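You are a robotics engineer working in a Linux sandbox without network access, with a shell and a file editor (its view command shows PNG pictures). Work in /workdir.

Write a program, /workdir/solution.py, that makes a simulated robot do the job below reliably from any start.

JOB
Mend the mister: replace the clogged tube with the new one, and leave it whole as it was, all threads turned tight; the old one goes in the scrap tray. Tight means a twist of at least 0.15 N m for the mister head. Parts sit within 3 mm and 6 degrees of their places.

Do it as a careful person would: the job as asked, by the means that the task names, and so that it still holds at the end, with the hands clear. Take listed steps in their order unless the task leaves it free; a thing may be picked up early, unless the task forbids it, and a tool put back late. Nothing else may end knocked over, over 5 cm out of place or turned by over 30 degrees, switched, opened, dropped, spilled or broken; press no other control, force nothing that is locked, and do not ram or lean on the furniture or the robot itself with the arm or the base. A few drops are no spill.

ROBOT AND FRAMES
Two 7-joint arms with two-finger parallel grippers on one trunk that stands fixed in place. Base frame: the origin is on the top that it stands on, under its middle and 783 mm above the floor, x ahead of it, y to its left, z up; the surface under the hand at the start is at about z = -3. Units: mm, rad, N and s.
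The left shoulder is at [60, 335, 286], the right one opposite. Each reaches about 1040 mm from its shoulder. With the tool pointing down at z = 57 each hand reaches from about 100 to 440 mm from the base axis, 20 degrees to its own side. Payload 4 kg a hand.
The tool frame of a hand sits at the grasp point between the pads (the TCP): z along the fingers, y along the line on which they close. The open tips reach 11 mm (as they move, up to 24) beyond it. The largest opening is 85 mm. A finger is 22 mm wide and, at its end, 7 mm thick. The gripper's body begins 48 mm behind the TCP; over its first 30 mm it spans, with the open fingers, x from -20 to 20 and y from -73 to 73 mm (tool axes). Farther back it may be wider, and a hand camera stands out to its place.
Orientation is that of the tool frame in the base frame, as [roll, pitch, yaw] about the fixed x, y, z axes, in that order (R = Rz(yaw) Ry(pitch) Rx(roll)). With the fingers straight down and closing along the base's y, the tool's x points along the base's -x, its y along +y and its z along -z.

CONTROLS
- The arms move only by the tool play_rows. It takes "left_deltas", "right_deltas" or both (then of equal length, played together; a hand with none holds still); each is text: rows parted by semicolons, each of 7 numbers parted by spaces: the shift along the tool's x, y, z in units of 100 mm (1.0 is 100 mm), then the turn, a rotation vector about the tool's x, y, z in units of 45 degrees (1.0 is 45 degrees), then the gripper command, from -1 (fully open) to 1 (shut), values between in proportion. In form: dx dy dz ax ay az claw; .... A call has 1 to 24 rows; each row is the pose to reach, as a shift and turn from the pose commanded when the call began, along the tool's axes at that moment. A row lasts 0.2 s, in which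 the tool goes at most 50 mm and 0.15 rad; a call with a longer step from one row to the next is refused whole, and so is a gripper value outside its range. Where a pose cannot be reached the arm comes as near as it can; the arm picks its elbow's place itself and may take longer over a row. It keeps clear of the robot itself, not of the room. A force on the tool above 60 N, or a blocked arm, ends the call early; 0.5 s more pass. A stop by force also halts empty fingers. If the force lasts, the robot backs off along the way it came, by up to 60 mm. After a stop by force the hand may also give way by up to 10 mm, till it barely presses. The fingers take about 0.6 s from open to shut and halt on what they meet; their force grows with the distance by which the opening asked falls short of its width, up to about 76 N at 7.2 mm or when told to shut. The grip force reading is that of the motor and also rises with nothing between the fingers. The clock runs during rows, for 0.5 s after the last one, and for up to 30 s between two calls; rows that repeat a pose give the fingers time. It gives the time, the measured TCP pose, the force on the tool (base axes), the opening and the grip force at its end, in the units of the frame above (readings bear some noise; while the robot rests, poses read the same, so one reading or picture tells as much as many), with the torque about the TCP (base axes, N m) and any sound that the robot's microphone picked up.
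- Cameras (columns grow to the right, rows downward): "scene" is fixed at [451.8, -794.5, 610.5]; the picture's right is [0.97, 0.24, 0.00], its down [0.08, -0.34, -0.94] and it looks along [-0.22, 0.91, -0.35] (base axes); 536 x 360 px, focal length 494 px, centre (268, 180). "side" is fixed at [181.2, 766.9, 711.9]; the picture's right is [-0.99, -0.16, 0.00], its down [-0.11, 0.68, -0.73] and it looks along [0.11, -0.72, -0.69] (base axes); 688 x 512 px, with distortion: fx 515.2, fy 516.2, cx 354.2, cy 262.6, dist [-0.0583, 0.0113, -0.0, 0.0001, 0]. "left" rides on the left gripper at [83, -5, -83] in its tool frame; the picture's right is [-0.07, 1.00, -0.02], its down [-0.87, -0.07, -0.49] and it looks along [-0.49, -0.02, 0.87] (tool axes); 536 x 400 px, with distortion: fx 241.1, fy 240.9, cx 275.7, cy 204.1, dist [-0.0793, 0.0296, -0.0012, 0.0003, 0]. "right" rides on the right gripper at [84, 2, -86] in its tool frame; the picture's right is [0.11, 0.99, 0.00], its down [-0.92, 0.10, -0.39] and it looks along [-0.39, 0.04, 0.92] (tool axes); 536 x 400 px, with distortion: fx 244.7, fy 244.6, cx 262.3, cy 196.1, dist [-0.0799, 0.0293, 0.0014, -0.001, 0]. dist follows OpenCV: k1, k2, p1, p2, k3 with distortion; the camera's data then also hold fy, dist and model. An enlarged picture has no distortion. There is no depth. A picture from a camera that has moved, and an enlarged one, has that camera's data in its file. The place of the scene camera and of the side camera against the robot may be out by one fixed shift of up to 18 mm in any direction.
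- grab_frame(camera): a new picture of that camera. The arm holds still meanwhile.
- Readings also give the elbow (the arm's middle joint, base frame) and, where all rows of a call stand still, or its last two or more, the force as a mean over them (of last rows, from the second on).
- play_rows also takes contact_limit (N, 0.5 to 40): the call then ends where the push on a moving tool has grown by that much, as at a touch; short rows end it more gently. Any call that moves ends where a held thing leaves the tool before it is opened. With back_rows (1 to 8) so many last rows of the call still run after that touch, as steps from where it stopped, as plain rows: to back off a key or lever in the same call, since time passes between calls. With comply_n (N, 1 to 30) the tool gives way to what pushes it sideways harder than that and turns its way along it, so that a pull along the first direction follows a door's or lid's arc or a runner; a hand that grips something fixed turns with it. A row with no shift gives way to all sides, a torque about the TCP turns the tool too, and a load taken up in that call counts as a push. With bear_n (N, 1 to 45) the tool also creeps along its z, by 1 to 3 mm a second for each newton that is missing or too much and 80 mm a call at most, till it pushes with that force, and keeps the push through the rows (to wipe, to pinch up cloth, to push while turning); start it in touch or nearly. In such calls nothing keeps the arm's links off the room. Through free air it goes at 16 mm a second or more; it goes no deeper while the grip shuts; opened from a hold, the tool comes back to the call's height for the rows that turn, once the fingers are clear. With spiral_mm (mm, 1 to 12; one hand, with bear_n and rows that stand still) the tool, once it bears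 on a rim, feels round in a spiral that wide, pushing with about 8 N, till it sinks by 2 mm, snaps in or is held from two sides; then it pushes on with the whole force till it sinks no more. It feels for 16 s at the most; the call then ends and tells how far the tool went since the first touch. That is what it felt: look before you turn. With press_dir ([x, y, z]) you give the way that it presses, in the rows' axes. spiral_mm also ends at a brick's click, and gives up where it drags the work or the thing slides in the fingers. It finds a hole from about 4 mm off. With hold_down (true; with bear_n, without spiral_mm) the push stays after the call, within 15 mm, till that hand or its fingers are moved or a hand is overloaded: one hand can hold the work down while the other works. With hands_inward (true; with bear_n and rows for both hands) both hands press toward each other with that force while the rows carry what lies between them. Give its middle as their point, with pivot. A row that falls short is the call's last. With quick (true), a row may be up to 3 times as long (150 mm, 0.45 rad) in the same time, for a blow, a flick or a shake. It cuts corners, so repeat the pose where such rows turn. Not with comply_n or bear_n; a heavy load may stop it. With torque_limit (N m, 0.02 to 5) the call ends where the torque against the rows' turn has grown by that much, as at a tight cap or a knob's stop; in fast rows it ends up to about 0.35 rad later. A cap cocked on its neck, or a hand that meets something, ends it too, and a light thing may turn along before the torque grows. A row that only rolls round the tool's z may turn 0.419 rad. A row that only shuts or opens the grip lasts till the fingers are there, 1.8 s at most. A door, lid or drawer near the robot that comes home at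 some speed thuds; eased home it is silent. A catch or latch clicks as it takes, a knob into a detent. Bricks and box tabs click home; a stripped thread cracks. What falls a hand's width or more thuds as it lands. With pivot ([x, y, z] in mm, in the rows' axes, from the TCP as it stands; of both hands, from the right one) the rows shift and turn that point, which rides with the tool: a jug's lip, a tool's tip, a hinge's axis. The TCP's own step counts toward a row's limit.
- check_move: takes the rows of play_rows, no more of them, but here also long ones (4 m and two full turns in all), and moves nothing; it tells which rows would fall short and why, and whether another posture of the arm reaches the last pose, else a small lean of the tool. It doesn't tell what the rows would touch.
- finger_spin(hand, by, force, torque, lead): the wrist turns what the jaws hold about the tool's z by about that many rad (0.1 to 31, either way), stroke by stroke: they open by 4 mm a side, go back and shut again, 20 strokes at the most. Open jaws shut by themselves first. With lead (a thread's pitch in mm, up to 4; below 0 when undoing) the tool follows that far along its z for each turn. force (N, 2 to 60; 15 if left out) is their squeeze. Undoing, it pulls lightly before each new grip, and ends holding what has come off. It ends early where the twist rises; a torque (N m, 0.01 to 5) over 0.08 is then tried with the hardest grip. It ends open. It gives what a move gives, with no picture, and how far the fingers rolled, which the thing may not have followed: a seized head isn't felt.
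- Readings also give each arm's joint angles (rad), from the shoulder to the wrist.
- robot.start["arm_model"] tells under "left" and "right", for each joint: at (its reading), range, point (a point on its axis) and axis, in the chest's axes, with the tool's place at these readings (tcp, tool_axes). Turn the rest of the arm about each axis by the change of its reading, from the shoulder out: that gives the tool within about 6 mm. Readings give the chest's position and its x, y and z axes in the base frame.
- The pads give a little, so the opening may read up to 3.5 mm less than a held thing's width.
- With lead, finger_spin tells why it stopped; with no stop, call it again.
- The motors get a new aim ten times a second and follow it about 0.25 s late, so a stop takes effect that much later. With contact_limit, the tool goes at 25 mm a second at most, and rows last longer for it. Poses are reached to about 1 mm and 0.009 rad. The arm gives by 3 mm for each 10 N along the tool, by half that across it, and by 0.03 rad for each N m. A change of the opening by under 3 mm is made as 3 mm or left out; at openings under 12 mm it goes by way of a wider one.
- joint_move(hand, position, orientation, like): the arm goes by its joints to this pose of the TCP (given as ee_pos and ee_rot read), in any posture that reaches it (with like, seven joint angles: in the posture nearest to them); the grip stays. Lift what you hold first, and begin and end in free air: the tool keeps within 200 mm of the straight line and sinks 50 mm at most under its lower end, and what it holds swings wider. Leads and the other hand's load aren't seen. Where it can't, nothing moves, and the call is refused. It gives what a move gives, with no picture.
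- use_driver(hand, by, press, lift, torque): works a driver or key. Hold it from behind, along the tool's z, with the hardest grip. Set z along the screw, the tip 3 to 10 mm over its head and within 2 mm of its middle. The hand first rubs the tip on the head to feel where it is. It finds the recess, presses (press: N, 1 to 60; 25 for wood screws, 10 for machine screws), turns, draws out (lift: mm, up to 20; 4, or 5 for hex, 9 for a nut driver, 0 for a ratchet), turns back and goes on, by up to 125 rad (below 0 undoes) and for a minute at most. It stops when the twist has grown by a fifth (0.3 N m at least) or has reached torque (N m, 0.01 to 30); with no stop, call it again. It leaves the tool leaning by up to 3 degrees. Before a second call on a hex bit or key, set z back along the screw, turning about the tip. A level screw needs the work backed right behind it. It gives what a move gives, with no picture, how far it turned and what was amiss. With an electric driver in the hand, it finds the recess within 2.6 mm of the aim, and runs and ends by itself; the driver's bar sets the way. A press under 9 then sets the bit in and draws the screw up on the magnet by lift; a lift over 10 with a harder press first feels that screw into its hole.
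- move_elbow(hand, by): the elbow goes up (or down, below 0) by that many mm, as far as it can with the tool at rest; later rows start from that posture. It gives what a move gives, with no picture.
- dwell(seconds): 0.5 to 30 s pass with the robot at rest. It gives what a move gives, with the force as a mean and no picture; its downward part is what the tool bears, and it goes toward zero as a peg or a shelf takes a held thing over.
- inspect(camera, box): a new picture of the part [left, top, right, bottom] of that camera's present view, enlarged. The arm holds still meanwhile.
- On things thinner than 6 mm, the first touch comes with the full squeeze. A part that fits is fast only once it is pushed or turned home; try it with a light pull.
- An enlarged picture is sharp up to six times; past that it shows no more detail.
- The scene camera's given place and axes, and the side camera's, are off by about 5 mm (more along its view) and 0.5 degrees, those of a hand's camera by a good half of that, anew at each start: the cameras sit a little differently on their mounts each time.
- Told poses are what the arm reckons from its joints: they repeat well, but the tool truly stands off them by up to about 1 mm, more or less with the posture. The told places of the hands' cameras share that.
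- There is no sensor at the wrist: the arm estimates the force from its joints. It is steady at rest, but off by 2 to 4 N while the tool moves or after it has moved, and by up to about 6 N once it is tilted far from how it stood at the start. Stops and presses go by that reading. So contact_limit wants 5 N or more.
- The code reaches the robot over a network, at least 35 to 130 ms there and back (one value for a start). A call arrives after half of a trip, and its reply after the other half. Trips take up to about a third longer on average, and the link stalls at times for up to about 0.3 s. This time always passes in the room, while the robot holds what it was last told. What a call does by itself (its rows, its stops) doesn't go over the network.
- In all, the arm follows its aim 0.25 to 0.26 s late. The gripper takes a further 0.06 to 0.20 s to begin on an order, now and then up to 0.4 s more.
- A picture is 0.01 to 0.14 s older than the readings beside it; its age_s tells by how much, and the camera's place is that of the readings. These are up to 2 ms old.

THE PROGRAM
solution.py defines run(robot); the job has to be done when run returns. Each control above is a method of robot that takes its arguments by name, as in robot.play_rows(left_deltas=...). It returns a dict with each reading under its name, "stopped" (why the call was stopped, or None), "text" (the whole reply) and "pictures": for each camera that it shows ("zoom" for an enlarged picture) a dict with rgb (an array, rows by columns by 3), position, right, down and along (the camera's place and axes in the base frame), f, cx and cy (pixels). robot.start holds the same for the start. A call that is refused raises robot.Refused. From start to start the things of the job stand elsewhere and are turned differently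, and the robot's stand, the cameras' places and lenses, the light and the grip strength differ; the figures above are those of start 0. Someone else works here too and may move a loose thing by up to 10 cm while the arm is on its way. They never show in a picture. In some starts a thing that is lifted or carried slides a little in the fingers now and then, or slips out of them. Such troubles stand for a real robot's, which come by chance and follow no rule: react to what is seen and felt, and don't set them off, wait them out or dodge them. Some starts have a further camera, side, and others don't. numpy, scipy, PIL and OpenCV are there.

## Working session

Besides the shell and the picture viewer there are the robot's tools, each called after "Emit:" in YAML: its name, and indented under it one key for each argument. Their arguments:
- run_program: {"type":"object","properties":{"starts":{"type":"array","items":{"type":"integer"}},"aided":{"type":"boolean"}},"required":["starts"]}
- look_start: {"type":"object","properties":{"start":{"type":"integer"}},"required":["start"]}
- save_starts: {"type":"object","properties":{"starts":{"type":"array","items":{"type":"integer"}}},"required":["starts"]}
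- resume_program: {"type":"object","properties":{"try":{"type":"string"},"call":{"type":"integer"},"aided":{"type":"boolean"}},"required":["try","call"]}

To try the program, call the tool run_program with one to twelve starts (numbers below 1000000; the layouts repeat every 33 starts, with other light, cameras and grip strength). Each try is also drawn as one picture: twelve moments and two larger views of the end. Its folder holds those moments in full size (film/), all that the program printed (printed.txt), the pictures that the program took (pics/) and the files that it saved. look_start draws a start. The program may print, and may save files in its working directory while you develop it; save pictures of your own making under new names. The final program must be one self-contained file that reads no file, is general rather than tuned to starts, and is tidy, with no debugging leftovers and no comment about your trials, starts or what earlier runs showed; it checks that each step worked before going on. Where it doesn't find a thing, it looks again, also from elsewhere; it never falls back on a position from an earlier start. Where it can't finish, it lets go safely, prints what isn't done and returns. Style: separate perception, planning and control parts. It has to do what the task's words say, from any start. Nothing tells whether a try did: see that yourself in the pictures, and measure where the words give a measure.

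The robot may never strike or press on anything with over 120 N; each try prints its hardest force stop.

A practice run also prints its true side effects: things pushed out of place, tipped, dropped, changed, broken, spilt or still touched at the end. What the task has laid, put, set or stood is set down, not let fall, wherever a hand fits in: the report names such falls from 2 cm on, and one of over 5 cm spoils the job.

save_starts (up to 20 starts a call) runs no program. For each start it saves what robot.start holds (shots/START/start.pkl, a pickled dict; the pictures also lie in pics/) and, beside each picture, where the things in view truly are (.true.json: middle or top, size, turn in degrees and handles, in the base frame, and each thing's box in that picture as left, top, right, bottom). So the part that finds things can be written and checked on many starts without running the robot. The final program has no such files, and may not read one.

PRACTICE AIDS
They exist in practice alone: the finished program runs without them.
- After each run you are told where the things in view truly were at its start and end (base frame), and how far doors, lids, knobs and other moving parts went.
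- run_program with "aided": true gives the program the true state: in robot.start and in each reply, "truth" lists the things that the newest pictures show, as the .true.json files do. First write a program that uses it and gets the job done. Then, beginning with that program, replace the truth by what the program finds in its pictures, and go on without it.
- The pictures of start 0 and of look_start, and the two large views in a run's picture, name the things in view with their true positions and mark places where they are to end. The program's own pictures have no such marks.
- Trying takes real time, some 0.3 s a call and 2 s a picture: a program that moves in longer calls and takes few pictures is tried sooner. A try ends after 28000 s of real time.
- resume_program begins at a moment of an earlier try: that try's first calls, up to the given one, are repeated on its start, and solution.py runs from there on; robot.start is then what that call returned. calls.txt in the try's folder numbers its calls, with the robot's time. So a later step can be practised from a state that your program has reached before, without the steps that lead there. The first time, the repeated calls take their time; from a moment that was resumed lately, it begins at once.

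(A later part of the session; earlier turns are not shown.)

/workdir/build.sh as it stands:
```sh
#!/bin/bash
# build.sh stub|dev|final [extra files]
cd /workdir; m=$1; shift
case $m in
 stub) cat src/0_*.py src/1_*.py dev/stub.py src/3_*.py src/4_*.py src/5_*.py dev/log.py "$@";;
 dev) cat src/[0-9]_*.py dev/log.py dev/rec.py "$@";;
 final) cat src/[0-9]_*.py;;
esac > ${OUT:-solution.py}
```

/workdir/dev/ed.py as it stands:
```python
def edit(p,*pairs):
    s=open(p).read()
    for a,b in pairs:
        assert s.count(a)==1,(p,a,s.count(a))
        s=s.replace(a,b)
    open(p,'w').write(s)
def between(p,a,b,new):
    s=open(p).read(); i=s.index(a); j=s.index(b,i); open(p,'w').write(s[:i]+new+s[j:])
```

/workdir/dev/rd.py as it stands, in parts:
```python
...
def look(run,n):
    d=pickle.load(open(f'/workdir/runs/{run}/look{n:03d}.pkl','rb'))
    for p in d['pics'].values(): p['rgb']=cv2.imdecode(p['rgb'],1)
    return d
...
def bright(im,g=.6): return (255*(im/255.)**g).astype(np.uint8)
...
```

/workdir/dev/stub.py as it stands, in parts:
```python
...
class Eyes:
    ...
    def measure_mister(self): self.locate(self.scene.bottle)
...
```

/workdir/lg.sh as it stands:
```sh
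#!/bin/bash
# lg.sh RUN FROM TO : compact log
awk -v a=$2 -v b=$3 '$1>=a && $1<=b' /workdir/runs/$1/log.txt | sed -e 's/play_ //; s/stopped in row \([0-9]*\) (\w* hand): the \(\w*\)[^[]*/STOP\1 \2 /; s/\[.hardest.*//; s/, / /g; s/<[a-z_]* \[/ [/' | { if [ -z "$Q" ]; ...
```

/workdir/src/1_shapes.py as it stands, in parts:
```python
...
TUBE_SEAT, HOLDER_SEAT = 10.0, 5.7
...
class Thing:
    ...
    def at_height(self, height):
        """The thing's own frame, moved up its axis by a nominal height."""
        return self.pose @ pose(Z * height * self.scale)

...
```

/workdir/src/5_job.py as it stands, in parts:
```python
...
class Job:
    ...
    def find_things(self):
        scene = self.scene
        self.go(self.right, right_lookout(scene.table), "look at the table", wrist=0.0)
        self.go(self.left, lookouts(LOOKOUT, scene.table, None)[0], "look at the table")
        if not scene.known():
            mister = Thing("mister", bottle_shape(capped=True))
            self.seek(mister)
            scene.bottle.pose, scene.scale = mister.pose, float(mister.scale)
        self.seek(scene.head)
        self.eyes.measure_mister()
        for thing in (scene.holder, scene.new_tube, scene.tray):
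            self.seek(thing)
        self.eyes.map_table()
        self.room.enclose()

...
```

Emit:
run_program:
  starts: [14,6,13,15]

```text
start 14: the program ran to its end; ended at 392 s after 200 calls; force stops 0; side effects: none; picture: runs/016_start14/film.png
truly, at the start (base frame, mm): mister bottle middle [323.0, -6.0, 58.0], turned -162.0 degrees; new tube middle [380.0, 119.0, 69.0], turned -90.0 degrees; mister head middle [316.0, -17.0, 135.0], turned 58.0 degrees; scrap top [246.0, 253.0, 3.0], turned -85.0 degrees; tube holder middle [380.0, 119.0, 39.0], turned -90.0 degrees; iron rest middle [249.0, -195.0, 13.0], turned -102.0 degrees; scrap tray middle [246.0, 253.0, 14.0], turned -85.0 degrees; white napkin middle [573.0, 58.0, 0.0], its own corners [[421.0, 270.0, 0.0], [370.0, -74.0, -1.0], [708.0, -137.0, 0.0], [759.0, 206.0, 0.0]], 100% lying open
truly, at the end (base frame, mm): mister bottle middle [323.0, -9.0, 58.0], turned -165.0 degrees; new tube middle [323.0, -9.0, 73.0], turned -121.0 degrees; mister head middle [326.0, 4.0, 134.0], turned -104.0 degrees; clogged tube middle [251.0, 266.0, 12.0], turned -179.0 degrees; scrap top [246.0, 253.0, 3.0], turned -85.0 degrees; iron rest middle [249.0, -195.0, 13.0], turned -102.0 degrees; tube holder middle [380.0, 119.0, 39.0], turned -90.0 degrees; white napkin middle [573.0, 58.0, 0.0], its own corners [[421.0, 270.0, 0.0], [370.0, -74.0, -1.0], [708.0, -137.0, 0.0], [759.0, 206.0, 0.0]], 100% lying open; scrap tray middle [246.0, 253.0, 14.0], turned -85.0 degrees; green scarf middle [469.0, -445.0, 51.0], its own corners [[392.0, -255.0, 48.0], [321.0, -593.0, 49.0], [326.0, -591.0, 51.0], [397.0, -257.0, 51.0]], 28% lying open; cream shawl middle [499.0,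 -436.0, 84.0], its own corners [[412.0, -260.0, 82.0], [346.0, -562.0, 82.0], [352.0, -561.0, 88.0], [416.0, -262.0, 88.0]], 28% lying open; maroon wrap middle [473.0, -449.0, 64.0], its own corners [[397.0, -256.0, 60.0], [324.0, -609.0, 61.0], [330.0, -604.0, 66.0], [402.0, -259.0, 65.0]], 29% lying open; striped towel middle [487.0, -450.0, 37.0], its own corners [[398.0, -251.0, 33.0], [326.0, -597.0, 34.0], [331.0, -599.0, 40.0], [403.0, -254.0, 39.0]], 27% lying open; navy towel middle [501.0, -443.0, 13.0], its own corners [[414.0, -247.0, 9.0], [345.0, -584.0, 9.0], [350.0, -586.0, 16.0], [419.0, -250.0, 16.0]], 28% lying open
Done: the new tube is in, the head is tight and the clogged tube lies in the scrap tray.

start 6: the program ran to its end; ended at 519 s after 242 calls; force stops 1, the hardest at 60 N; side effects: none; picture: runs/016_start6/film.png
truly, at the start (base frame, mm): mister bottle middle [260.0, 351.0, 68.0], turned -100.0 degrees; new tube middle [242.0, 537.0, 80.0], turned 131.0 degrees; mister head middle [262.0, 366.0, 154.0], turned -100.0 degrees; scrap top [138.0, 531.0, 3.0], turned -67.0 degrees; iron rest middle [290.0, 74.0, 12.0], turned -95.0 degrees; cream shawl middle [612.0, -22.0, 85.0], its own corners [[466.0, 111.0, 82.0], [515.0, -195.0, 83.0], [520.0, -192.0, 89.0], [471.0, 110.0, 88.0]], 28% lying open; maroon wrap middle [593.0, -44.0, 65.0], its own corners [[452.0, 109.0, 60.0], [511.0, -247.0, 61.0], [515.0, -240.0, 66.0], [457.0, 107.0, 66.0]], 29% lying open; green scarf middle [587.0, -42.0, 52.0], its own corners [[446.0, 108.0, 49.0], [502.0, -233.0, 50.0], [507.0, -230.0, 52.0], [452.0, 107.0, 51.0]], 28% lying open; striped towel middle [606.0, -40.0, 38.0], its own corners [[450.0, 114.0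, 34.0], [508.0, -235.0, 35.0], [513.0, -235.0, 40.0], [456.0, 113.0, 39.0]], 27% lying open; tube holder middle [242.0, 537.0, 45.0], turned -83.0 degrees; navy towel middle [616.0, -28.0, 13.0], its own corners [[464.0, 124.0, 10.0], [521.0, -216.0, 10.0], [527.0, -216.0, 16.0], [470.0, 122.0, 17.0]], 28% lying open; white napkin middle [502.0, 465.0, 0.0], its own corners [[284.0, 608.0, 0.0], [361.0, 269.0, 0.0], [698.0, 332.0, 1.0], [622.0, 671.0, 0.0]], 100% lying open; scrap tray middle [138.0, 531.0, 15.0], turned -67.0 degrees
truly, at the end (base frame, mm): mister bottle middle [260.0, 351.0, 68.0], turned -109.0 degrees; new tube middle [260.0, 351.0, 84.0], turned 104.0 degrees; mister head middle [249.0, 341.0, 154.0], turned 42.0 degrees; clogged tube middle [138.0, 529.0, 14.0], turned -147.0 degrees; scrap top [138.0, 531.0, 3.0], turned -67.0 degrees; iron rest middle [290.0, 74.0, 12.0], turned -95.0 degrees; tube holder middle [242.0, 537.0, 45.0], turned -83.0 degrees; scrap tray middle [138.0, 531.0, 15.0], turned -67.0 degrees; white napkin middle [502.0, 465.0, 0.0], its own corners [[284.0, 608.0, 0.0], [361.0, 269.0, 0.0], [698.0, 332.0, 1.0], [622.0, 671.0, 0.0]], 100% lying open
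Trying to take the head off: the left arm was stopped (stopped in row 3 (left hand): the force on the tool passed its limit at 60 N (the readings are from after the stop); the commanded pose is now the measured one).
Done: the new tube is in, the head is tight and the clogged tube lies in the scrap tray.

start 13: the program ran to its end; ended at 415 s after 213 calls; force stops 0; side effects: none; picture: runs/016_start13/film.png
truly, at the start (base frame, mm): mister bottle middle [284.0, 157.0, 64.0], turned -171.0 degrees; new tube middle [347.0, 312.0, 76.0], turned 162.0 degrees; mister head middle [298.0, 160.0, 147.0], turned -171.0 degrees; scrap top [259.0, 322.0, 3.0], turned -105.0 degrees; tube holder middle [347.0, 312.0, 43.0], turned -138.0 degrees; scrap tray middle [259.0, 322.0, 13.0], turned -105.0 degrees; iron rest middle [263.0, -122.0, 11.0], turned -99.0 degrees; white napkin middle [575.0, 145.0, 0.0], its own corners [[414.0, 350.0, 0.0], [379.0, 5.0, -1.0], [718.0, -44.0, 0.0], [755.0, 301.0, 0.0]], 100% lying open
truly, at the end (base frame, mm): mister bottle middle [283.0, 157.0, 64.0], turned -169.0 degrees; new tube middle [283.0, 157.0, 80.0], turned 140.0 degrees; mister head middle [269.0, 154.0, 147.0], turned 10.0 degrees; clogged tube middle [249.0, 331.0, 13.0], turned -20.0 degrees; scrap top [259.0, 322.0, 3.0], turned -105.0 degrees; iron rest middle [263.0, -122.0, 11.0], turned -99.0 degrees; tube holder middle [347.0, 313.0, 43.0], turned -138.0 degrees; scrap tray middle [259.0, 322.0, 13.0], turned -105.0 degrees; white napkin middle [575.0, 145.0, 0.0], its own corners [[414.0, 350.0, 0.0], [379.0, 5.0, -1.0], [718.0, -44.0, 0.0], [755.0, 301.0, 0.0]], 100% lying open
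Done: the new tube is in, the head is tight and the clogged tube lies in the scrap tray.

start 15: the program ran to its end; ended at 396 s after 198 calls; force stops 0; side effects: none; picture: runs/016_start15/film.png
truly, at the start (base frame, mm): mister bottle middle [280.0, 70.0, 58.0], turned -154.0 degrees; new tube middle [292.0, 201.0, 69.0], turned 23.0 degrees; mister head middle [268.0, 76.0, 138.0], turned -26.0 degrees; scrap top [212.0, 307.0, 0.0], turned -88.0 degrees; lint roller middle [407.0, 606.0, 141.0], turned -75.0 degrees; tube holder middle [292.0, 201.0, 37.0], turned -110.0 degrees; scrap tray middle [212.0, 307.0, 12.0], turned -88.0 degrees; white napkin middle [543.0, 152.0, -4.0], its own corners [[368.0, 345.0, -4.0], [356.0, -2.0, -4.0], [699.0, -27.0, -3.0], [711.0, 320.0, -3.0]], 100% lying open; lid middle [634.0, 591.0, 380.0], turned -109.0 degrees; laundry detergent middle [634.0, 591.0, 255.0], turned -109.0 degrees; iron rest middle [262.0, -151.0, 8.0], turned -89.0 degrees
truly, at the end (base frame, mm): mister bottle middle [280.0, 69.0, 58.0], turned -159.0 degrees; new tube middle [280.0, 70.0, 73.0], turned 7.0 degrees; mister head middle [290.0, 79.0, 137.0], turned -133.0 degrees; clogged tube middle [211.0, 318.0, 10.0], turned -174.0 degrees; scrap top [212.0, 307.0, 0.0], turned -88.0 degrees; iron rest middle [262.0, -151.0, 8.0], turned -89.0 degrees; tube holder middle [292.0, 201.0, 37.0], turned -110.0 degrees; white napkin middle [543.0, 152.0, -4.0], its own corners [[368.0, 345.0, -4.0], [356.0, -2.0, -4.0], [699.0, -27.0, -3.0], [711.0, 320.0, -3.0]], 100% lying open; scrap tray middle [212.0, 307.0, 12.0], turned -88.0 degrees; green scarf middle [496.0, -360.0, 48.0], its own corners [[398.0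, -180.0, 45.0], [366.0, -524.0, 46.0], [371.0, -522.0, 48.0], [403.0, -182.0, 47.0]], 28% lying open; maroon wrap middle [501.0, -363.0, 61.0], its own corners [[404.0, -181.0, 56.0], [371.0, -540.0, 57.0], [376.0, -533.0, 62.0], [408.0, -183.0, 62.0]], 29% lying open; cream shawl middle [525.0, -348.0, 81.0], its own corners [[418.0, -182.0, 78.0], [388.0, -490.0, 79.0], [393.0, -488.0, 85.0], [423.0, -185.0, 84.0]], 28% lying open; striped towel middle [515.0, -363.0, 34.0], its own corners [[403.0, -175.0, 30.0], [371.0, -528.0, 31.0], [376.0, -528.0, 36.0], [409.0, -177.0, 35.0]], 27% lying open; navy towel middle [528.0, -354.0, 9.0], its own corners [[419.0, -169.0, 6.0], [389.0, -513.0, 6.0], [394.0, -514.0, 13.0], [424.0, -172.0, 13.0]], 28% lying open
Done: the new tube is in, the head is tight and the clogged tube lies in the scrap tray.
```

```bash
cd /workdir && W=190 ./lg.sh 016_start6 20 112 | grep -v "settle\|travel\|let_go"; cut -c1-200 runs/016_start6/see.txt | sed -n 1,18p
```

```text
25 t 58.4 feel<grip<grip_head [14 8.0] L [259.3 352.6 187.6] F [0.0 -1.8 -0.3] Mz -0.22 0.15 w 46.4 q7 1.8  
26 t 60.0 set_opening<grip<grip_head [3] L [259.4 352.6 187.7] F [0.2 -1.7 0.2] Mz -0.22 0.14 w 26.0 q7 1.8  
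27 t 64.3 roll<unscrew_head<park_head [18] L [259.0 351.8 189.4] F [-0.1 -4.4 -0.7] Mz -0.3 0.1 w 26.0 q7 -1.3  
35 t 82.3 feel<grip<grip_head [13 8.0] L [259.4 350.4 190.0] F [0.3 -0.4 0.8] Mz -0.2 -0.04 w 46.1 q7 1.8  
36 t 83.9 set_opening<grip<grip_head [3] L [259.4 350.4 189.8] F [0.0 -0.5 1.0] Mz -0.23 -0.04 w 25.7 q7 1.8  
37 t 88.1 roll<unscrew_head<park_head [18] L [259.2 350.9 191.3] F [1.1 0.6 0.6] Mz -0.2 0.15 w 25.7 q7 -1.3  
45 t 106.0 feel<grip<grip_head [13 8.0] L [259.8 351.4 191.1] F [0.0 0.3 0.5] Mz -0.15 0.01 w 46.1 q7 1.8  
46 t 107.7 set_opening<grip<grip_head [3] L [259.6 351.4 190.9] F [0.6 0.3 0.1] Mz -0.2 0.04 w 25.7 q7 1.8  
47 t 111.8 roll<unscrew_head<park_head [18] L [259.9 351.7 192.8] F [-0.4 -1.4 1.3] Mz -0.28 -0.27 w 25.7 q7 -1.3  
55 t 130.4 feel<grip<grip_head [13 8.0] L [259.5 350.1 194.6] F [0.1 -0.7 0.6] Mz -0.17 0.07 w 46.1 q7 1.8  
56 t 132.0 set_opening<grip<grip_head [3] L [259.6 350.1 194.6] F [-0.1 -0.9 1.1] Mz -0.17 0.03 w 25.7 q7 1.8  
57 t 136.2 roll<unscrew_head<park_head [18] L [259.3 350.9 196.3] F [3.3 1.0 -2.0] Mz 0.0 0.28 w 25.7 q7 -1.3  
58 t 137.7 feel<unscrew_head<park_head [7 6] L [258.8 350.8 197.9] F [2.3 0.5 -4.9] Mz 0.01 -0.06 w 25.7 q7 -1.3 STOP4 force ["stopped in row 4 (left hand): the force on the tool changed by 
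59 t 138.7 feel<unscrew_head<park_head [2 8.0] L [260.0 349.8 196.7] F [-0.6 2.3 4.2] Mz -0.2 0.03 w 25.7 q7 -1.3  
64 t 152.7 move<return_to<seek [1] R [258.6 345.1 72.3] F [3.5 0.5 0.7] Mz 0.09 -0.15 w 61.5 q7 0.1  
68 t 157.3 feel<grip<grip_head [13 8.0] L [258.8 351.0 195.0] F [0.1 0.1 -0.5] Mz -0.13 0.09 w 46.1 q7 1.8  
69 t 158.9 set_opening<grip<grip_head [3] L [258.8 351.0 195.2] F [0.0 0.2 0.1] Mz -0.14 0.09 w 25.7 q7 1.8  
70 t 163.1 roll<unscrew_head<park_head [18] L [259.2 351.1 196.8] F [1.9 -2.4 -4.0] Mz -0.14 0.16 w 25.7 q7 -1.3  
71 t 164.3 feel<unscrew_head<park_head [6 6] L [258.7 351.2 197.1] F [1.3 -1.3 -5.3] Mz -0.19 0.14 w 25.7 q7 -1.3 STOP3 force ["stopped in row 3 (left hand): the force on the tool changed by
72 t 165.1 feel<unscrew_head<park_head [1 8.0] L [259.6 350.8 196.4] F [0.9 -0.3 -3.1] Mz -0.1 0.32 w 25.7 q7 -1.3  
77 t 179.1 move<return_to<seek [1] R [258.7 344.7 72.1] F [3.3 1.6 1.6] Mz -0.03 -0.18 w 61.2 q7 0.1  
81 t 183.8 feel<grip<grip_head [13 8.0] L [259.3 349.3 197.7] F [0.1 -1.2 0.9] Mz -0.23 -0.04 w 46.1 q7 1.8  
82 t 185.4 set_opening<grip<grip_head [3] L [259.3 349.3 197.8] F [0.4 -1.2 1.2] Mz -0.23 -0.04 w 25.7 q7 1.8  
83 t 189.6 roll<unscrew_head<park_head [18] L [259.9 350.4 199.4] F [1.3 2.7 0.3] Mz -0.14 -0.14 w 25.7 q7 -1.3  
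84 t 191.6 feel<unscrew_head<park_head [7 6] L [259.1 349.4 207.7] F [1.2 0.4 -0.6] Mz -0.28 -0.06 w 25.7 q7 -1.3  
85 t 193.9 feel<unscrew_head<park_head [9 8.0] L [259.2 349.1 250.0] F [0.0 -0.5 -0.9] Mz -0.23 -0.05 w 25.7 q7 -1.2  
93 t 204.3 feel<lower<put_down [8 8.0] L [294.6 457.7 74.9] F [0.3 -0.9 0.3] Mz -0.23 0.05 w 25.7 q7 -1.1  ['stops so far: 1 the hardest at 60 N']
94 t 206.9 feel<lower<put_down [14 6] L [294.7 457.6 67.0] F [-0.3 -1.1 0.6] Mz -0.25 0.02 w 25.7 q7 -1.1 STOP10 force ['stops so far: 1 the hardest at 60 N' "stopped in row 10 (left hand): 
99 t 212.8 set_opening<grip<pick_tube [3] L [294.6 456.6 131.7] F [1.0 -0.2 0.1] Mz -0.15 0.01 w 32.0 q7 -1.1  ['stops so far: 1 the hardest at 60 N']
105 t 221.8 feel<grip<pick_tube [13 8.0] L [267.0 358.9 168.6] F [-1.3 -0.2 -2.5] Mz -0.28 0.02 w 32.0 q7 -0.2  ['stops so far: 1 the hardest at 60 N']
106 t 223.4 set_opening<grip<pick_tube [3] L [267.0 359.0 168.7] F [-1.3 -0.1 -2.2] Mz -0.27 0.02 w 12.8 q7 -0.2  ['stops so far: 1 the hardest at 60 N']
107 t 225.6 feel<pick_tube<scrap_old_tube [8 40.0] L [266.9 359.7 184.7] F [-1.5 -0.3 -2.3] Mz -0.36 0.01 w 12.8 q7 -0.2  ['stops so far: 1 the hardest at 60 N']
108 t 231.0 feel<pick_tube<scrap_old_tube [24 12] L [267.3 359.5 304.3] F [-2.1 -0.4 -2.1] Mz -0.29 0.03 w 12.8 q7 -0.3  ['stops so far: 1 the hardest at 60 N']
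109 t 231.9 feel<pick_tube<scrap_old_tube [2 12] L [267.2 359.6 314.5] F [-1.4 -0.7 -1.7] Mz -0.42 0.02 w 12.8 q7 -0.3  ['stops so far: 1 the hardest at 60 N']
L1 c8 locat mister True 2s | mister*3 0.60/234 new
L1 c8 locat mister head True 2s | bottle*1 0.51/177 | head*1 0.21/224 | head*14 0.60/226 new
L1 c8 locat tube holder True 1s | holder*3 0.51/95 new
L1 c8 locat new tube True 0s | new*1 0.58/98 | new*1 -1.50/0 new
L1 c8 locat scrap tray True 4s | tray*3 0.55/113 new
L2 c12 locat bottle True 2s | holder*1 0.67/99 | tray*1 0.57/158 | head*1 0.62/274 | bottle*1 0.71/219 d2.9 s1.073
L3 c17 locat mister head True 1s | bottle*1 0.47/157 | holder*1 0.54/81 | tray*1 0.55/181 | head*1 0.61/289 d2.3
L3 c17 locat mister head True 0s | 
L4 c22 locat mister head True 0s | bottle*1 0.52/180 | holder*1 0.53/45 | tray*1 0.57/182 | head*1 0.65/290 d1.0
L5 c33 locat mister head True 1s | bottle*1 0.55/177 | holder*1 0.54/55 | tray*1 0.60/175 | head*1 0.52/288 d2.5
L6 c43 locat mister head True 0s | bottle*1 0.51/189 | holder*1 0.53/46 | tray*1 0.58/173 | head*1 0.61/283 d1.3
L7 c53 locat mister head True 1s | bottle*1 0.57/182 | holder*1 0.52/55 | tray*1 0.60/176 | head*1 0.52/269 d2.1
L8 c66 locat mister head True 1s | bottle*1 0.51/203 | holder*1 0.54/63 | tray*1 0.61/181 | head*1 0.63/271 d2.5
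L9 c79 locat mister head True 1s | bottle*1 0.54/179 | holder*1 0.53/56 | tray*1 0.58/183 | head*1 0.52/262 d2.8
L10 c91 check mister head None 1s | head*1 0.59/205 | head*5 0.60/206 d2.9
L11 c98 locat clogged tube True 1s | bottle*1 0.51/255 | holder*1 0.60/177 | tray*1 0.59/216 | head*1 0.65/152 | clo*1 0.44/95 new
L11 c98 locat clogged tube True 0s | 
L12 c103 locat clogged tube True 0s | bottle*1 0.57/287 | holder*1 0.71/81 | tray*1 0.57/204 | head*1 0.57/58 | clo*1 0.51/155 d0.4
```

```bash
cd /workdir && Q=1 W=260 ./lg.sh 016_start6 85 92; sed -n '87,88p' runs/016_start6/calls.txt | cut -c1-500; python - <<'E'
import sys; sys.path.insert(0,'dev')
from rd import *
a=look('016_start6',9); b=look('016_start6',10)
cv2.imwrite('/tmp/v.png',bright(np.hstack([a['pics']['left']['rgb'],b['pics']['left']['rgb'],a['pics']['right']['rgb']]))[...,::-1])
print(a['readings']['right_ee_pos'],a['readings']['right_ee_rot'],a['pics']['right']['position'],a['readings']['left_ee_rot'],b['readings']['left_ee_rot'])
E
```

```text
85 t 193.9 feel<unscrew_head<park_head [9 8.0] L [259.2 349.1 250.0] F [0.0 -0.5 -0.9] Mz -0.23 -0.05 w 25.7 q [-0.4 -0.2 -0.2 2.2 -0.1 1.1 -1.2]  
86 t 195.9 travel<go<bring [6] L [270.8 372.1 225.8] F [-0.4 -0.8 0.5] Mz -0.19 0.03 w 25.7 q [-0.4 -0.1 -0.2 2.2 -0.0 1.0 -1.2] STOP3 force ['stops so far: 1 the hardest at 60 N' 'stopped in row 3 (left hand): the force on the tool passed its limit at 60 N (t
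87 t 198.7 travel<go<bring [6] L [295.5 453.7 111.7] F [0.3 -1.2 1.1] Mz -0.16 0.04 w 25.7 q [-0.5 0.3 -0.1 2.4 0.0 0.5 -1.1]  ['stops so far: 1 the hardest at 60 N']
88 t 199.5 move<settle<go [1] L [295.5 453.6 112.2] F [0.4 -1.1 0.9] Mz -0.16 0.06 w 25.7 q [-0.5 0.3 -0.1 2.4 0.0 0.5 -1.1]  ['stops so far: 1 the hardest at 60 N']
89 t 200.3 move<settle<go [1] L [294.4 454.9 112.4] F [0.6 -1.6 0.9] Mz -0.19 0.04 w 25.7 q [-0.5 0.3 -0.1 2.4 0.0 0.5 -1.1]  ['stops so far: 1 the hardest at 60 N']
92 t 202.1 move<settle<bring [1] L [294.7 456.9 113.4] F [0.3 -1.2 0.4] Mz -0.2 0.03 w 25.7 q [-0.5 0.3 -0.1 2.3 0.0 0.5 -1.1]  ['stops so far: 1 the hardest at 60 N']
87 198.7 s play_rows
88 199.5 s play_rows
[258.7, 344.7, 72.1] [-3.119, -1.37, 1.44] [252.7 279.9 164.6] [-3.138, 0.005, -1.716] [-3.14, 0.002, 1.56]
```

View /tmp/v.png

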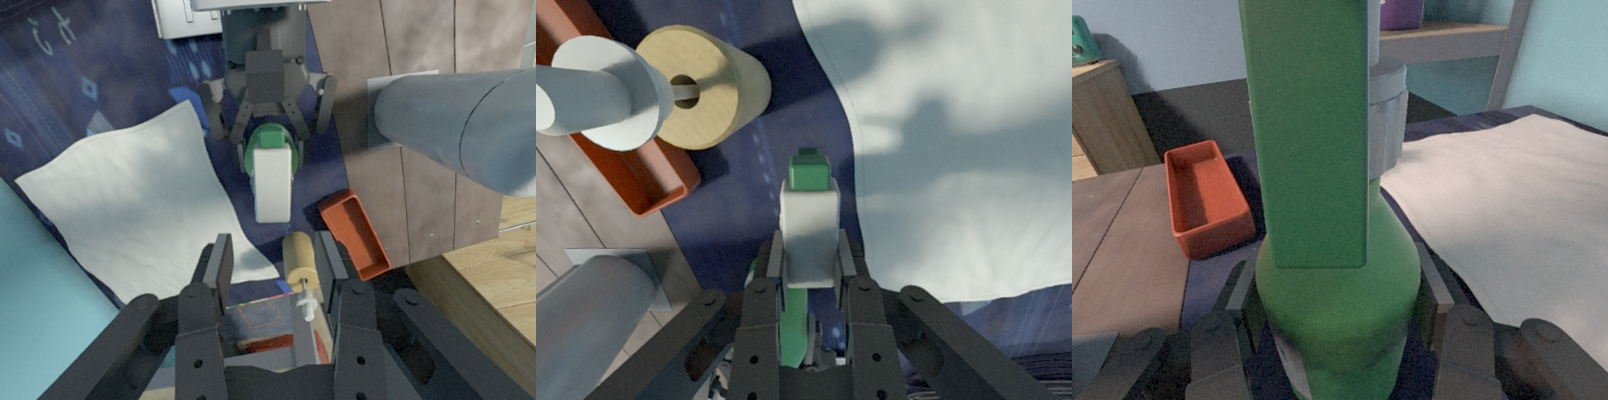

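```bash
cd /workdir && python - <<'E'
import sys; sys.path.insert(0,'dev')
from ed import *
edit('src/5_job.py',("        self.eyes.measure_mister()\n","        self.eyes.measure_mister()\n        scene.old_tube.pose = scene.bottle.at_height(TUBE_SEAT)\n"))
E
python dev/fake.py "range(0,33,3)"; ./build.sh dev
```

```text
11 runs 0 with trouble 0 failed
t [345. 365. 375. 382.]; cpu [ 7.  9. 10. 10.]; swings [12. 18. 20. 22.]; drop [16. 18. 25. 30.]; Counter({'[38,': 7, '[50,': 3, '[-38,': 1})
```

Emit:
run_program:
  starts: [1007,1008,1009,1010,1011,1013,1014,1015]

```text
start 1007: the program ran to its end; ended at 536 s after 258 calls; force stops 0; side effects: none; picture: runs/017_start1007/film.png
truly, at the start (base frame, mm): mister bottle middle [299.0, 72.0, 58.0], turned 151.0 degrees; new tube middle [379.0, 151.0, 69.0], turned 168.0 degrees; mister head middle [311.0, 66.0, 138.0], turned 151.0 degrees; scrap top [282.0, 256.0, -1.0], turned -99.0 degrees; tube holder middle [379.0, 151.0, 37.0], turned -94.0 degrees; iron rest middle [278.0, -183.0, 8.0], turned -98.0 degrees; scrap tray middle [282.0, 256.0, 10.0], turned -99.0 degrees; white napkin middle [584.0, 92.0, -5.0], its own corners [[418.0, 293.0, -5.0], [391.0, -53.0, -5.0], [732.0, -93.0, -4.0], [760.0, 253.0, -4.0]], 100% lying open; lint roller middle [535.0, 557.0, 138.0], turned -31.0 degrees
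truly, at the end (base frame, mm): mister bottle middle [300.0, 72.0, 58.0], turned 150.0 degrees; new tube middle [301.0, 72.0, 73.0], turned 153.0 degrees; mister head middle [290.0, 81.0, 138.0], turned -40.0 degrees; clogged tube middle [286.0, 265.0, 9.0], turned 174.0 degrees; scrap top [282.0, 256.0, -1.0], turned -99.0 degrees; tube holder middle [379.0, 151.0, 37.0], turned -94.0 degrees; iron rest middle [278.0, -183.0, 8.0], turned -98.0 degrees; scrap tray middle [282.0, 256.0, 10.0], turned -99.0 degrees; white napkin middle [584.0, 92.0, -5.0], its own corners [[418.0, 293.0, -4.0], [391.0, -53.0, -5.0], [732.0, -93.0, -4.0], [760.0, 252.0, -4.0]], 100% lying open
Done: the new tube is in, the head is tight and the clogged tube lies in the scrap tray.

start 1008: the program ran to its end; ended at 537 s after 248 calls; force stops 0; side effects: none; picture: runs/017_start1008/film.png
truly, at the start (base frame, mm): mister bottle middle [290.0, 220.0, 54.0], turned 139.0 degrees; new tube middle [330.0, 321.0, 65.0], turned -90.0 degrees; mister head middle [300.0, 211.0, 132.0], turned 139.0 degrees; scrap top [247.0, 376.0, -4.0], turned -81.0 degrees; lint roller middle [486.0, 665.0, 135.0], turned -106.0 degrees; tube holder middle [330.0, 321.0, 34.0], turned -114.0 degrees; scrap tray middle [247.0, 376.0, 7.0], turned -81.0 degrees; laundry detergent middle [630.0, 645.0, 252.0], turned -67.0 degrees; iron rest middle [247.0, -61.0, 5.0], turned -97.0 degrees; cream shawl middle [515.0, -280.0, 78.0], its own corners [[414.0, -112.0, 75.0], [373.0, -418.0, 76.0], [379.0, -417.0, 82.0], [418.0, -114.0, 81.0]], 28% lying open
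truly, at the end (base frame, mm): mister bottle middle [290.0, 220.0, 54.0], turned 136.0 degrees; new tube middle [290.0, 221.0, 69.0], turned -96.0 degrees; mister head middle [278.0, 214.0, 132.0], turned 26.0 degrees; clogged tube middle [249.0, 384.0, 6.0], turned -170.0 degrees; scrap top [247.0, 376.0, -4.0], turned -81.0 degrees; tube holder middle [329.0, 322.0, 34.0], turned -114.0 degrees; iron rest middle [247.0, -61.0, 5.0], turned -97.0 degrees; scrap tray middle [247.0, 376.0, 7.0], turned -81.0 degrees; white napkin middle [549.0, 218.0, -7.0], its own corners [[381.0, 416.0, -6.0], [358.0, 70.0, -7.0], [699.0, 34.0, -6.0], [723.0, 380.0, -6.0]], 100% lying open
Done: the new tube is in, the head is tight and the clogged tube lies in the scrap tray.

start 1009: the program ran to its end; ended at 477 s after 227 calls; force stops 0; side effects: none; picture: runs/017_start1009/film.png
truly, at the start (base frame, mm): mister bottle middle [301.0, 110.0, 62.0], turned 179.0 degrees; new tube middle [280.0, 357.0, 73.0], turned 75.0 degrees; mister head middle [288.0, 114.0, 143.0], turned -17.0 degrees; scrap top [192.0, 357.0, 3.0], turned -94.0 degrees; iron rest middle [275.0, -78.0, 12.0], turned -90.0 degrees; white napkin middle [540.0, 236.0, -1.0], its own corners [[348.0, 412.0, 0.0], [369.0, 66.0, -1.0], [712.0, 73.0, 0.0], [692.0, 419.0, 0.0]], 100% lying open; tube holder middle [280.0, 357.0, 41.0], turned -101.0 degrees; lint roller middle [477.0, 731.0, 141.0], turned -130.0 degrees; peg basket middle [519.0, 767.0, 580.0], turned -90.0 degrees; cream shawl middle [570.0, -262.0, 84.0], its own corners [[447.0, -108.0, 82.0], [446.0, -417.0, 82.0], [451.0, -415.0, 88.0], [452.0, -110.0, 88.0]], 28% lying open; maroon wrap middle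 [547.0, -281.0, 64.0], its own corners [[433.0, -108.0, 60.0], [433.0, -468.0, 61.0], [438.0, -461.0, 65.0], [438.0, -110.0, 65.0]], 29% lying open; green scarf middle [542.0, -278.0, 51.0], its own corners [[427.0, -107.0, 48.0], [427.0, -453.0, 49.0], [432.0, -450.0, 51.0], [432.0, -109.0, 50.0]], 28% lying open; scrap tray middle [192.0, 357.0, 15.0], turned -94.0 degrees; laundry detergent middle [605.0, 705.0, 258.0], turned -112.0 degrees; striped towel middle [561.0, -279.0, 37.0], its own corners [[432.0, -102.0, 33.0], [433.0, -456.0, 34.0], [438.0, -456.0, 40.0], [438.0, -104.0, 39.0]], 27% lying open
truly, at the end (base frame, mm): mister bottle middle [302.0, 109.0, 62.0], turned 172.0 degrees; new tube middle [302.0, 109.0, 77.0], turned 4.0 degrees; mister head middle [292.0, 119.0, 141.0], turned -42.0 degrees; clogged tube middle [207.0, 369.0, 13.0], turned 174.0 degrees; scrap top [192.0, 357.0, 3.0], turned -94.0 degrees; iron rest middle [275.0, -78.0, 12.0], turned -90.0 degrees; tube holder middle [281.0, 357.0, 41.0], turned -101.0 degrees; white napkin middle [540.0, 236.0, -1.0], its own corners [[348.0, 412.0, 0.0], [369.0, 65.0, -1.0], [712.0, 73.0, 0.0], [692.0, 419.0, 0.0]], 100% lying open; scrap tray middle [192.0, 357.0, 15.0], turned -94.0 degrees; green scarf middle [542.0, -278.0, 51.0], its own corners [[427.0, -107.0, 48.0], [427.0, -453.0, 49.0], [432.0, -450.0, 51.0], [432.0, -109.0, 50.0]], 28% lying open; maroon wrap middle [547.0, -281.0, 64.0], its own corners [[433.0, -108.0, 60.0], [433.0, -468.0, 61.0], [438.0, -461.0, 65.0], [438.0, -110.0, 65.0]], 29% lying open; cream shawl middle [570.0, -262.0, 84.0], its own corners [[447.0, -108.0, 82.0], [446.0, -417.0, 82.0], [451.0, -415.0, 88.0], [452.0, -110.0, 88.0]], 28% lying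 open; striped towel middle [561.0, -279.0, 37.0], its own corners [[432.0, -102.0, 33.0], [433.0, -456.0, 34.0], [438.0, -456.0, 40.0], [438.0, -104.0, 39.0]], 27% lying open; navy towel middle [573.0, -269.0, 13.0], its own corners [[447.0, -95.0, 9.0], [449.0, -439.0, 9.0], [454.0, -440.0, 16.0], [453.0, -97.0, 16.0]], 28% lying open
Done: the new tube is in, the head is tight and the clogged tube lies in the scrap tray.

start 1010: the program ran to its end; ended at 426 s after 212 calls; force stops 0; side effects: none; picture: runs/017_start1010/film.png
truly, at the start (base frame, mm): mister bottle middle [256.0, 4.0, 58.0], turned 169.0 degrees; new tube middle [354.0, 153.0, 70.0], turned -79.0 degrees; mister head middle [270.0, 1.0, 139.0], turned 169.0 degrees; scrap top [235.0, 269.0, -2.0], turned -94.0 degrees; tube holder middle [354.0, 153.0, 37.0], turned -79.0 degrees; scrap tray middle [235.0, 269.0, 9.0], turned -94.0 degrees; white napkin middle [558.0, 106.0, -5.0], its own corners [[388.0, 304.0, -5.0], [367.0, -43.0, -5.0], [708.0, -77.0, -4.0], [731.0, 269.0, -5.0]], 100% lying open; lint roller middle [501.0, 641.0, 139.0], turned -76.0 degrees; lid middle [675.0, 562.0, 379.0], turned -67.0 degrees; iron rest middle [256.0, -174.0, 7.0], turned -97.0 degrees; laundry detergent middle [675.0, 562.0, 254.0], turned -67.0 degrees
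truly, at the end (base frame, mm): mister bottle middle [256.0, 3.0, 58.0], turned 174.0 degrees; new tube middle [255.0, 2.0, 74.0], turned -110.0 degrees; mister head middle [269.0, 8.0, 139.0], turned -159.0 degrees; clogged tube middle [234.0, 282.0, 8.0], turned 179.0 degrees; scrap top [235.0, 269.0, -2.0], turned -94.0 degrees; iron rest middle [256.0, -174.0, 7.0], turned -97.0 degrees; tube holder middle [354.0, 153.0, 37.0], turned -79.0 degrees; scrap tray middle [235.0, 269.0, 9.0], turned -94.0 degrees; white napkin middle [558.0, 106.0, -5.0], its own corners [[388.0, 304.0, -5.0], [367.0, -43.0, -5.0], [708.0, -77.0, -4.0], [731.0, 269.0, -5.0]], 100% lying open; green scarf middle [496.0, -404.0, 47.0], its own corners [[403.0, -221.0, 43.0], [361.0, -564.0, 44.0], [367.0, -562.0, 46.0], [408.0, -223.0, 46.0]], 28% lying open; maroon wrap middle [501.0, -408.0, 60.0], its own corners [[409.0, -222.0, 55.0], [366.0, -580.0, 56.0], [371.0, -574.0, 61.0], [413.0, -225.0, 60.0]], 29% lying open; cream shawl middle [526.0, -392.0, 79.0], its own corners [[423.0, -224.0, 77.0], [384.0, -531.0, 78.0], [389.0, -529.0, 83.0], [428.0, -227.0, 83.0]], 28% lying open; striped towel middle [515.0, -408.0, 32.0], its own corners [[409.0, -216.0, 28.0], [367.0, -568.0, 29.0], [372.0, -569.0, 35.0], [414.0, -219.0, 34.0]], 27% lying open; navy towel middle [528.0, -399.0, 8.0], its own corners [[425.0, -211.0, 5.0], [384.0, -554.0, 4.0], [390.0, -555.0, 11.0], [430.0, -214.0, 12.0]], 28% lying open
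Done: the new tube is in, the head is tight and the clogged tube lies in the scrap tray.

start 1011: the program ran to its end; ended at 509 s after 248 calls; force stops 0; side effects: none; picture: runs/017_start1011/film.png
truly, at the start (base frame, mm): mister bottle middle [281.0, 67.0, 61.0], turned 180.0 degrees; new tube middle [313.0, 213.0, 74.0], turned -168.0 degrees; mister head middle [292.0, 77.0, 148.0], turned -137.0 degrees; scrap top [203.0, 306.0, -3.0], turned -79.0 degrees; tube holder middle [313.0, 213.0, 39.0], turned -55.0 degrees; iron rest middle [314.0, -114.0, 7.0], turned -84.0 degrees; white napkin middle [543.0, 227.0, -6.0], its own corners [[333.0, 381.0, -6.0], [391.0, 39.0, -6.0], [732.0, 83.0, -5.0], [675.0, 425.0, -5.0]], 100% lying open; scrap tray middle [203.0, 306.0, 8.0], turned -79.0 degrees; peg basket middle [465.0, 752.0, 572.0], turned -84.0 degrees
truly, at the end (base frame, mm): mister bottle middle [281.0, 67.0, 61.0], turned 176.0 degrees; new tube middle [281.0, 67.0, 78.0], turned 167.0 degrees; mister head middle [266.0, 63.0, 147.0], turned 15.0 degrees; clogged tube middle [213.0, 315.0, 8.0], turned 122.0 degrees; scrap top [203.0, 307.0, -3.0], turned -79.0 degrees; iron rest middle [314.0, -114.0, 7.0], turned -84.0 degrees; tube holder middle [313.0, 213.0, 39.0], turned -55.0 degrees; scrap tray middle [203.0, 307.0, 8.0], turned -79.0 degrees; white napkin middle [543.0, 227.0, -6.0], its own corners [[333.0, 381.0, -6.0], [391.0, 39.0, -6.0], [732.0, 83.0, -5.0], [675.0, 425.0, -5.0]], 100% lying open; green scarf middle [600.0, -284.0, 46.0], its own corners [[468.0, -127.0, 43.0], [505.0, -470.0, 44.0], [510.0, -467.0, 46.0], [473.0, -128.0, 45.0]], 28% lying open; maroon wrap middle [606.0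, -286.0, 59.0], its own corners [[474.0, -127.0, 55.0], [513.0, -485.0, 55.0], [517.0, -478.0, 60.0], [479.0, -128.0, 60.0]], 29% lying open; cream shawl middle [626.0, -266.0, 79.0], its own corners [[488.0, -126.0, 76.0], [520.0, -433.0, 77.0], [525.0, -430.0, 83.0], [493.0, -127.0, 82.0]], 28% lying open; striped towel middle [619.0, -283.0, 32.0], its own corners [[472.0, -121.0, 28.0], [511.0, -473.0, 29.0], [516.0, -473.0, 34.0], [478.0, -123.0, 34.0]], 27% lying open; navy towel middle [630.0, -272.0, 7.0], its own corners [[486.0, -112.0, 4.0], [525.0, -455.0, 4.0], [530.0, -455.0, 11.0], [492.0, -114.0, 11.0]], 28% lying open
Trying to put the clogged tube in the scrap tray: the clogged tube does not lie in the tray.
Trying to put the clogged tube in the scrap tray: the fingers missed the clogged tube.
Done: the new tube is in, the head is tight and the clogged tube lies in the scrap tray.

start 1013: the program ran to its end; ended at 539 s after 255 calls; force stops 0; side effects: none; picture: runs/017_start1013/film.png
truly, at the start (base frame, mm): mister bottle middle [246.0, 36.0, 64.0], turned -169.0 degrees; new tube middle [309.0, 210.0, 76.0], turned 160.0 degrees; mister head middle [231.0, 36.0, 149.0], turned 1.0 degrees; scrap top [207.0, 279.0, 2.0], turned -76.0 degrees; lint roller middle [425.0, 662.0, 143.0], turned -108.0 degrees; laundry detergent middle [621.0, 611.0, 257.0], turned -69.0 degrees; tube holder middle [309.0, 210.0, 42.0], turned -93.0 degrees; iron rest middle [266.0, -151.0, 11.0], turned -89.0 degrees; scrap tray middle [207.0, 279.0, 13.0], turned -76.0 degrees; white napkin middle [526.0, 167.0, -2.0], its own corners [[332.0, 340.0, -2.0], [357.0, -6.0, -2.0], [701.0, 6.0, -1.0], [676.0, 352.0, -1.0]],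 100% lying open
truly, at the end (base frame, mm): mister bottle middle [247.0, 36.0, 64.0], turned -164.0 degrees; new tube middle [248.0, 37.0, 80.0], turned 133.0 degrees; mister head middle [256.0, 25.0, 148.0], turned 129.0 degrees; clogged tube middle [212.0, 293.0, 12.0], turned -162.0 degrees; scrap top [207.0, 279.0, 2.0], turned -76.0 degrees; iron rest middle [266.0, -151.0, 11.0], turned -89.0 degrees; tube holder middle [309.0, 210.0, 42.0], turned -93.0 degrees; scrap tray middle [207.0, 279.0, 13.0], turned -76.0 degrees; white napkin middle [526.0, 167.0, -2.0], its own corners [[332.0, 340.0, -2.0], [357.0, -6.0, -2.0], [701.0, 6.0, -1.0], [676.0, 352.0, -1.0]], 100% lying open; green scarf middle [535.0, -347.0, 50.0], its own corners [[418.0, -178.0, 47.0], [423.0, -523.0, 48.0], [428.0, -521.0, 50.0], [423.0, -179.0, 49.0]], 28% lying open; maroon wrap middle [540.0, -349.0, 63.0], its own corners [[424.0, -178.0, 58.0], [429.0, -539.0, 59.0], [434.0, -532.0, 64.0], [429.0, -180.0, 64.0]], 29% lying open; cream shawl middle [563.0, -331.0, 83.0], its own corners [[438.0, -178.0, 80.0], [441.0, -487.0, 81.0], [446.0, -485.0, 87.0], [443.0, -180.0, 86.0]], 28% lying open; striped towel middle [554.0, -348.0, 36.0], its own corners [[423.0, -172.0, 32.0], [428.0, -527.0, 33.0], [434.0, -527.0, 38.0], [428.0, -174.0, 37.0]], 27% lying open; navy towel middle [566.0, -338.0, 11.0], its own corners [[438.0, -165.0, 8.0], [444.0, -510.0, 8.0], [449.0, -510.0, 15.0], [443.0, -167.0, 15.0]], 28% lying open
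Done: the new tube is in, the head is tight and the clogged tube lies in the scrap tray.

start 1014: the program ran to its end; ended at 379 s after 203 calls; force stops 0; side effects: none; picture: runs/017_start1014/film.png
truly, at the start (base frame, mm): mister bottle middle [269.0, 129.0, 67.0], turned -178.0 degrees; new tube middle [272.0, 330.0, 79.0], turned -25.0 degrees; mister head middle [279.0, 140.0, 153.0], turned -134.0 degrees; scrap top [182.0, 330.0, 4.0], turned -103.0 degrees; iron rest middle [245.0, -112.0, 12.0], turned -95.0 degrees; white napkin middle [515.0, 197.0, 0.0], its own corners [[330.0, 380.0, 0.0], [337.0, 33.0, 0.0], [681.0, 27.0, 1.0], [674.0, 374.0, 1.0]], 100% lying open; tube holder middle [272.0, 330.0, 45.0], turned -116.0 degrees; cream shawl middle [525.0, -303.0, 85.0], its own corners [[409.0, -144.0, 82.0], [396.0, -452.0, 83.0], [401.0, -451.0, 89.0], [414.0, -146.0, 88.0]], 28% lying open; scrap tray middle [182.0, 330.0, 15.0], turned -103.0 degrees; maroon wrap middle [502.0, -320.0, 65.0], its own corners [[395.0, -143.0, 61.0], [381.0, -503.0, 61.0], [387.0, -497.0, 66.0], [399.0, -145.0, 66.0]], 29% lying open; green scarf middle [497.0, -317.0, 52.0], its own corners [[389.0, -142.0, 49.0], [376.0, -487.0, 50.0], [381.0, -485.0, 52.0], [394.0, -144.0, 51.0]], 28% lying open
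truly, at the end (base frame, mm): mister bottle middle [269.0, 129.0, 67.0], turned -179.0 degrees; new tube middle [269.0, 129.0, 84.0], turned -60.0 degrees; mister head middle [267.0, 144.0, 153.0], turned -85.0 degrees; clogged tube middle [172.0, 340.0, 14.0], turned -24.0 degrees; scrap top [182.0, 330.0, 4.0], turned -103.0 degrees; iron rest middle [245.0, -112.0, 12.0], turned -95.0 degrees; tube holder middle [272.0, 330.0, 45.0], turned -116.0 degrees; white napkin middle [515.0, 197.0, 0.0], its own corners [[330.0, 380.0, 0.0], [337.0, 33.0, 0.0], [681.0, 27.0, 1.0], [674.0, 374.0, 1.0]], 100% lying open; scrap tray middle [182.0, 330.0, 15.0], turned -103.0 degrees; green scarf middle [497.0, -317.0, 52.0], its own corners [[389.0, -142.0, 49.0], [376.0, -487.0, 50.0], [381.0, -485.0, 52.0], [394.0, -144.0, 51.0]], 28% lying open; cream shawl middle [525.0, -303.0, 85.0], its own corners [[409.0, -144.0, 82.0], [396.0, -452.0, 83.0], [401.0, -451.0, 89.0], [414.0, -146.0, 88.0]], 28% lying open; maroon wrap middle [502.0, -320.0, 65.0], its own corners [[395.0, -143.0, 61.0], [381.0, -503.0, 61.0], [387.0, -497.0, 66.0], [399.0, -145.0, 66.0]], 29% lying open
Done: the new tube is in, the head is tight and the clogged tube lies in the scrap tray.

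start 1015: the program ran to its end; ended at 439 s after 209 calls; force stops 0; side effects: none; picture: runs/017_start1015/film.png
truly, at the start (base frame, mm): mister bottle middle [305.0, 81.0, 58.0], turned -179.0 degrees; new tube middle [332.0, 197.0, 69.0], turned -147.0 degrees; mister head middle [305.0, 94.0, 135.0], turned -92.0 degrees; scrap top [245.0, 258.0, 2.0], turned -96.0 degrees; tube holder middle [332.0, 197.0, 38.0], turned -103.0 degrees; lint roller middle [533.0, 568.0, 144.0], turned -124.0 degrees; white napkin middle [564.0, 98.0, -1.0], its own corners [[396.0, 298.0, -1.0], [371.0, -48.0, -1.0], [713.0, -86.0, 0.0], [738.0, 260.0, -1.0]], 100% lying open; iron rest middle [278.0, -198.0, 11.0], turned -103.0 degrees; scrap tray middle [245.0, 258.0, 14.0], turned -96.0 degrees; laundry detergent middle [663.0, 489.0, 258.0], turned -55.0 degrees
truly, at the end (base frame, mm): mister bottle middle [305.0, 82.0, 58.0], turned -179.0 degrees; new tube middle [305.0, 82.0, 73.0], turned 176.0 degrees; mister head middle [309.0, 94.0, 134.0], turned -107.0 degrees; clogged tube middle [248.0, 277.0, 12.0], turned 178.0 degrees; scrap top [245.0, 258.0, 2.0], turned -96.0 degrees; tube holder middle [332.0, 197.0, 38.0], turned -103.0 degrees; iron rest middle [278.0, -198.0, 11.0], turned -103.0 degrees; scrap tray middle [245.0, 258.0, 14.0], turned -96.0 degrees; white napkin middle [564.0, 98.0, -1.0], its own corners [[396.0, 298.0, -1.0], [371.0, -48.0, -1.0], [713.0, -86.0, 0.0], [738.0, 260.0, -1.0]], 100% lying open
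Done: the new tube is in, the head is tight and the clogged tube lies in the scrap tray.
```

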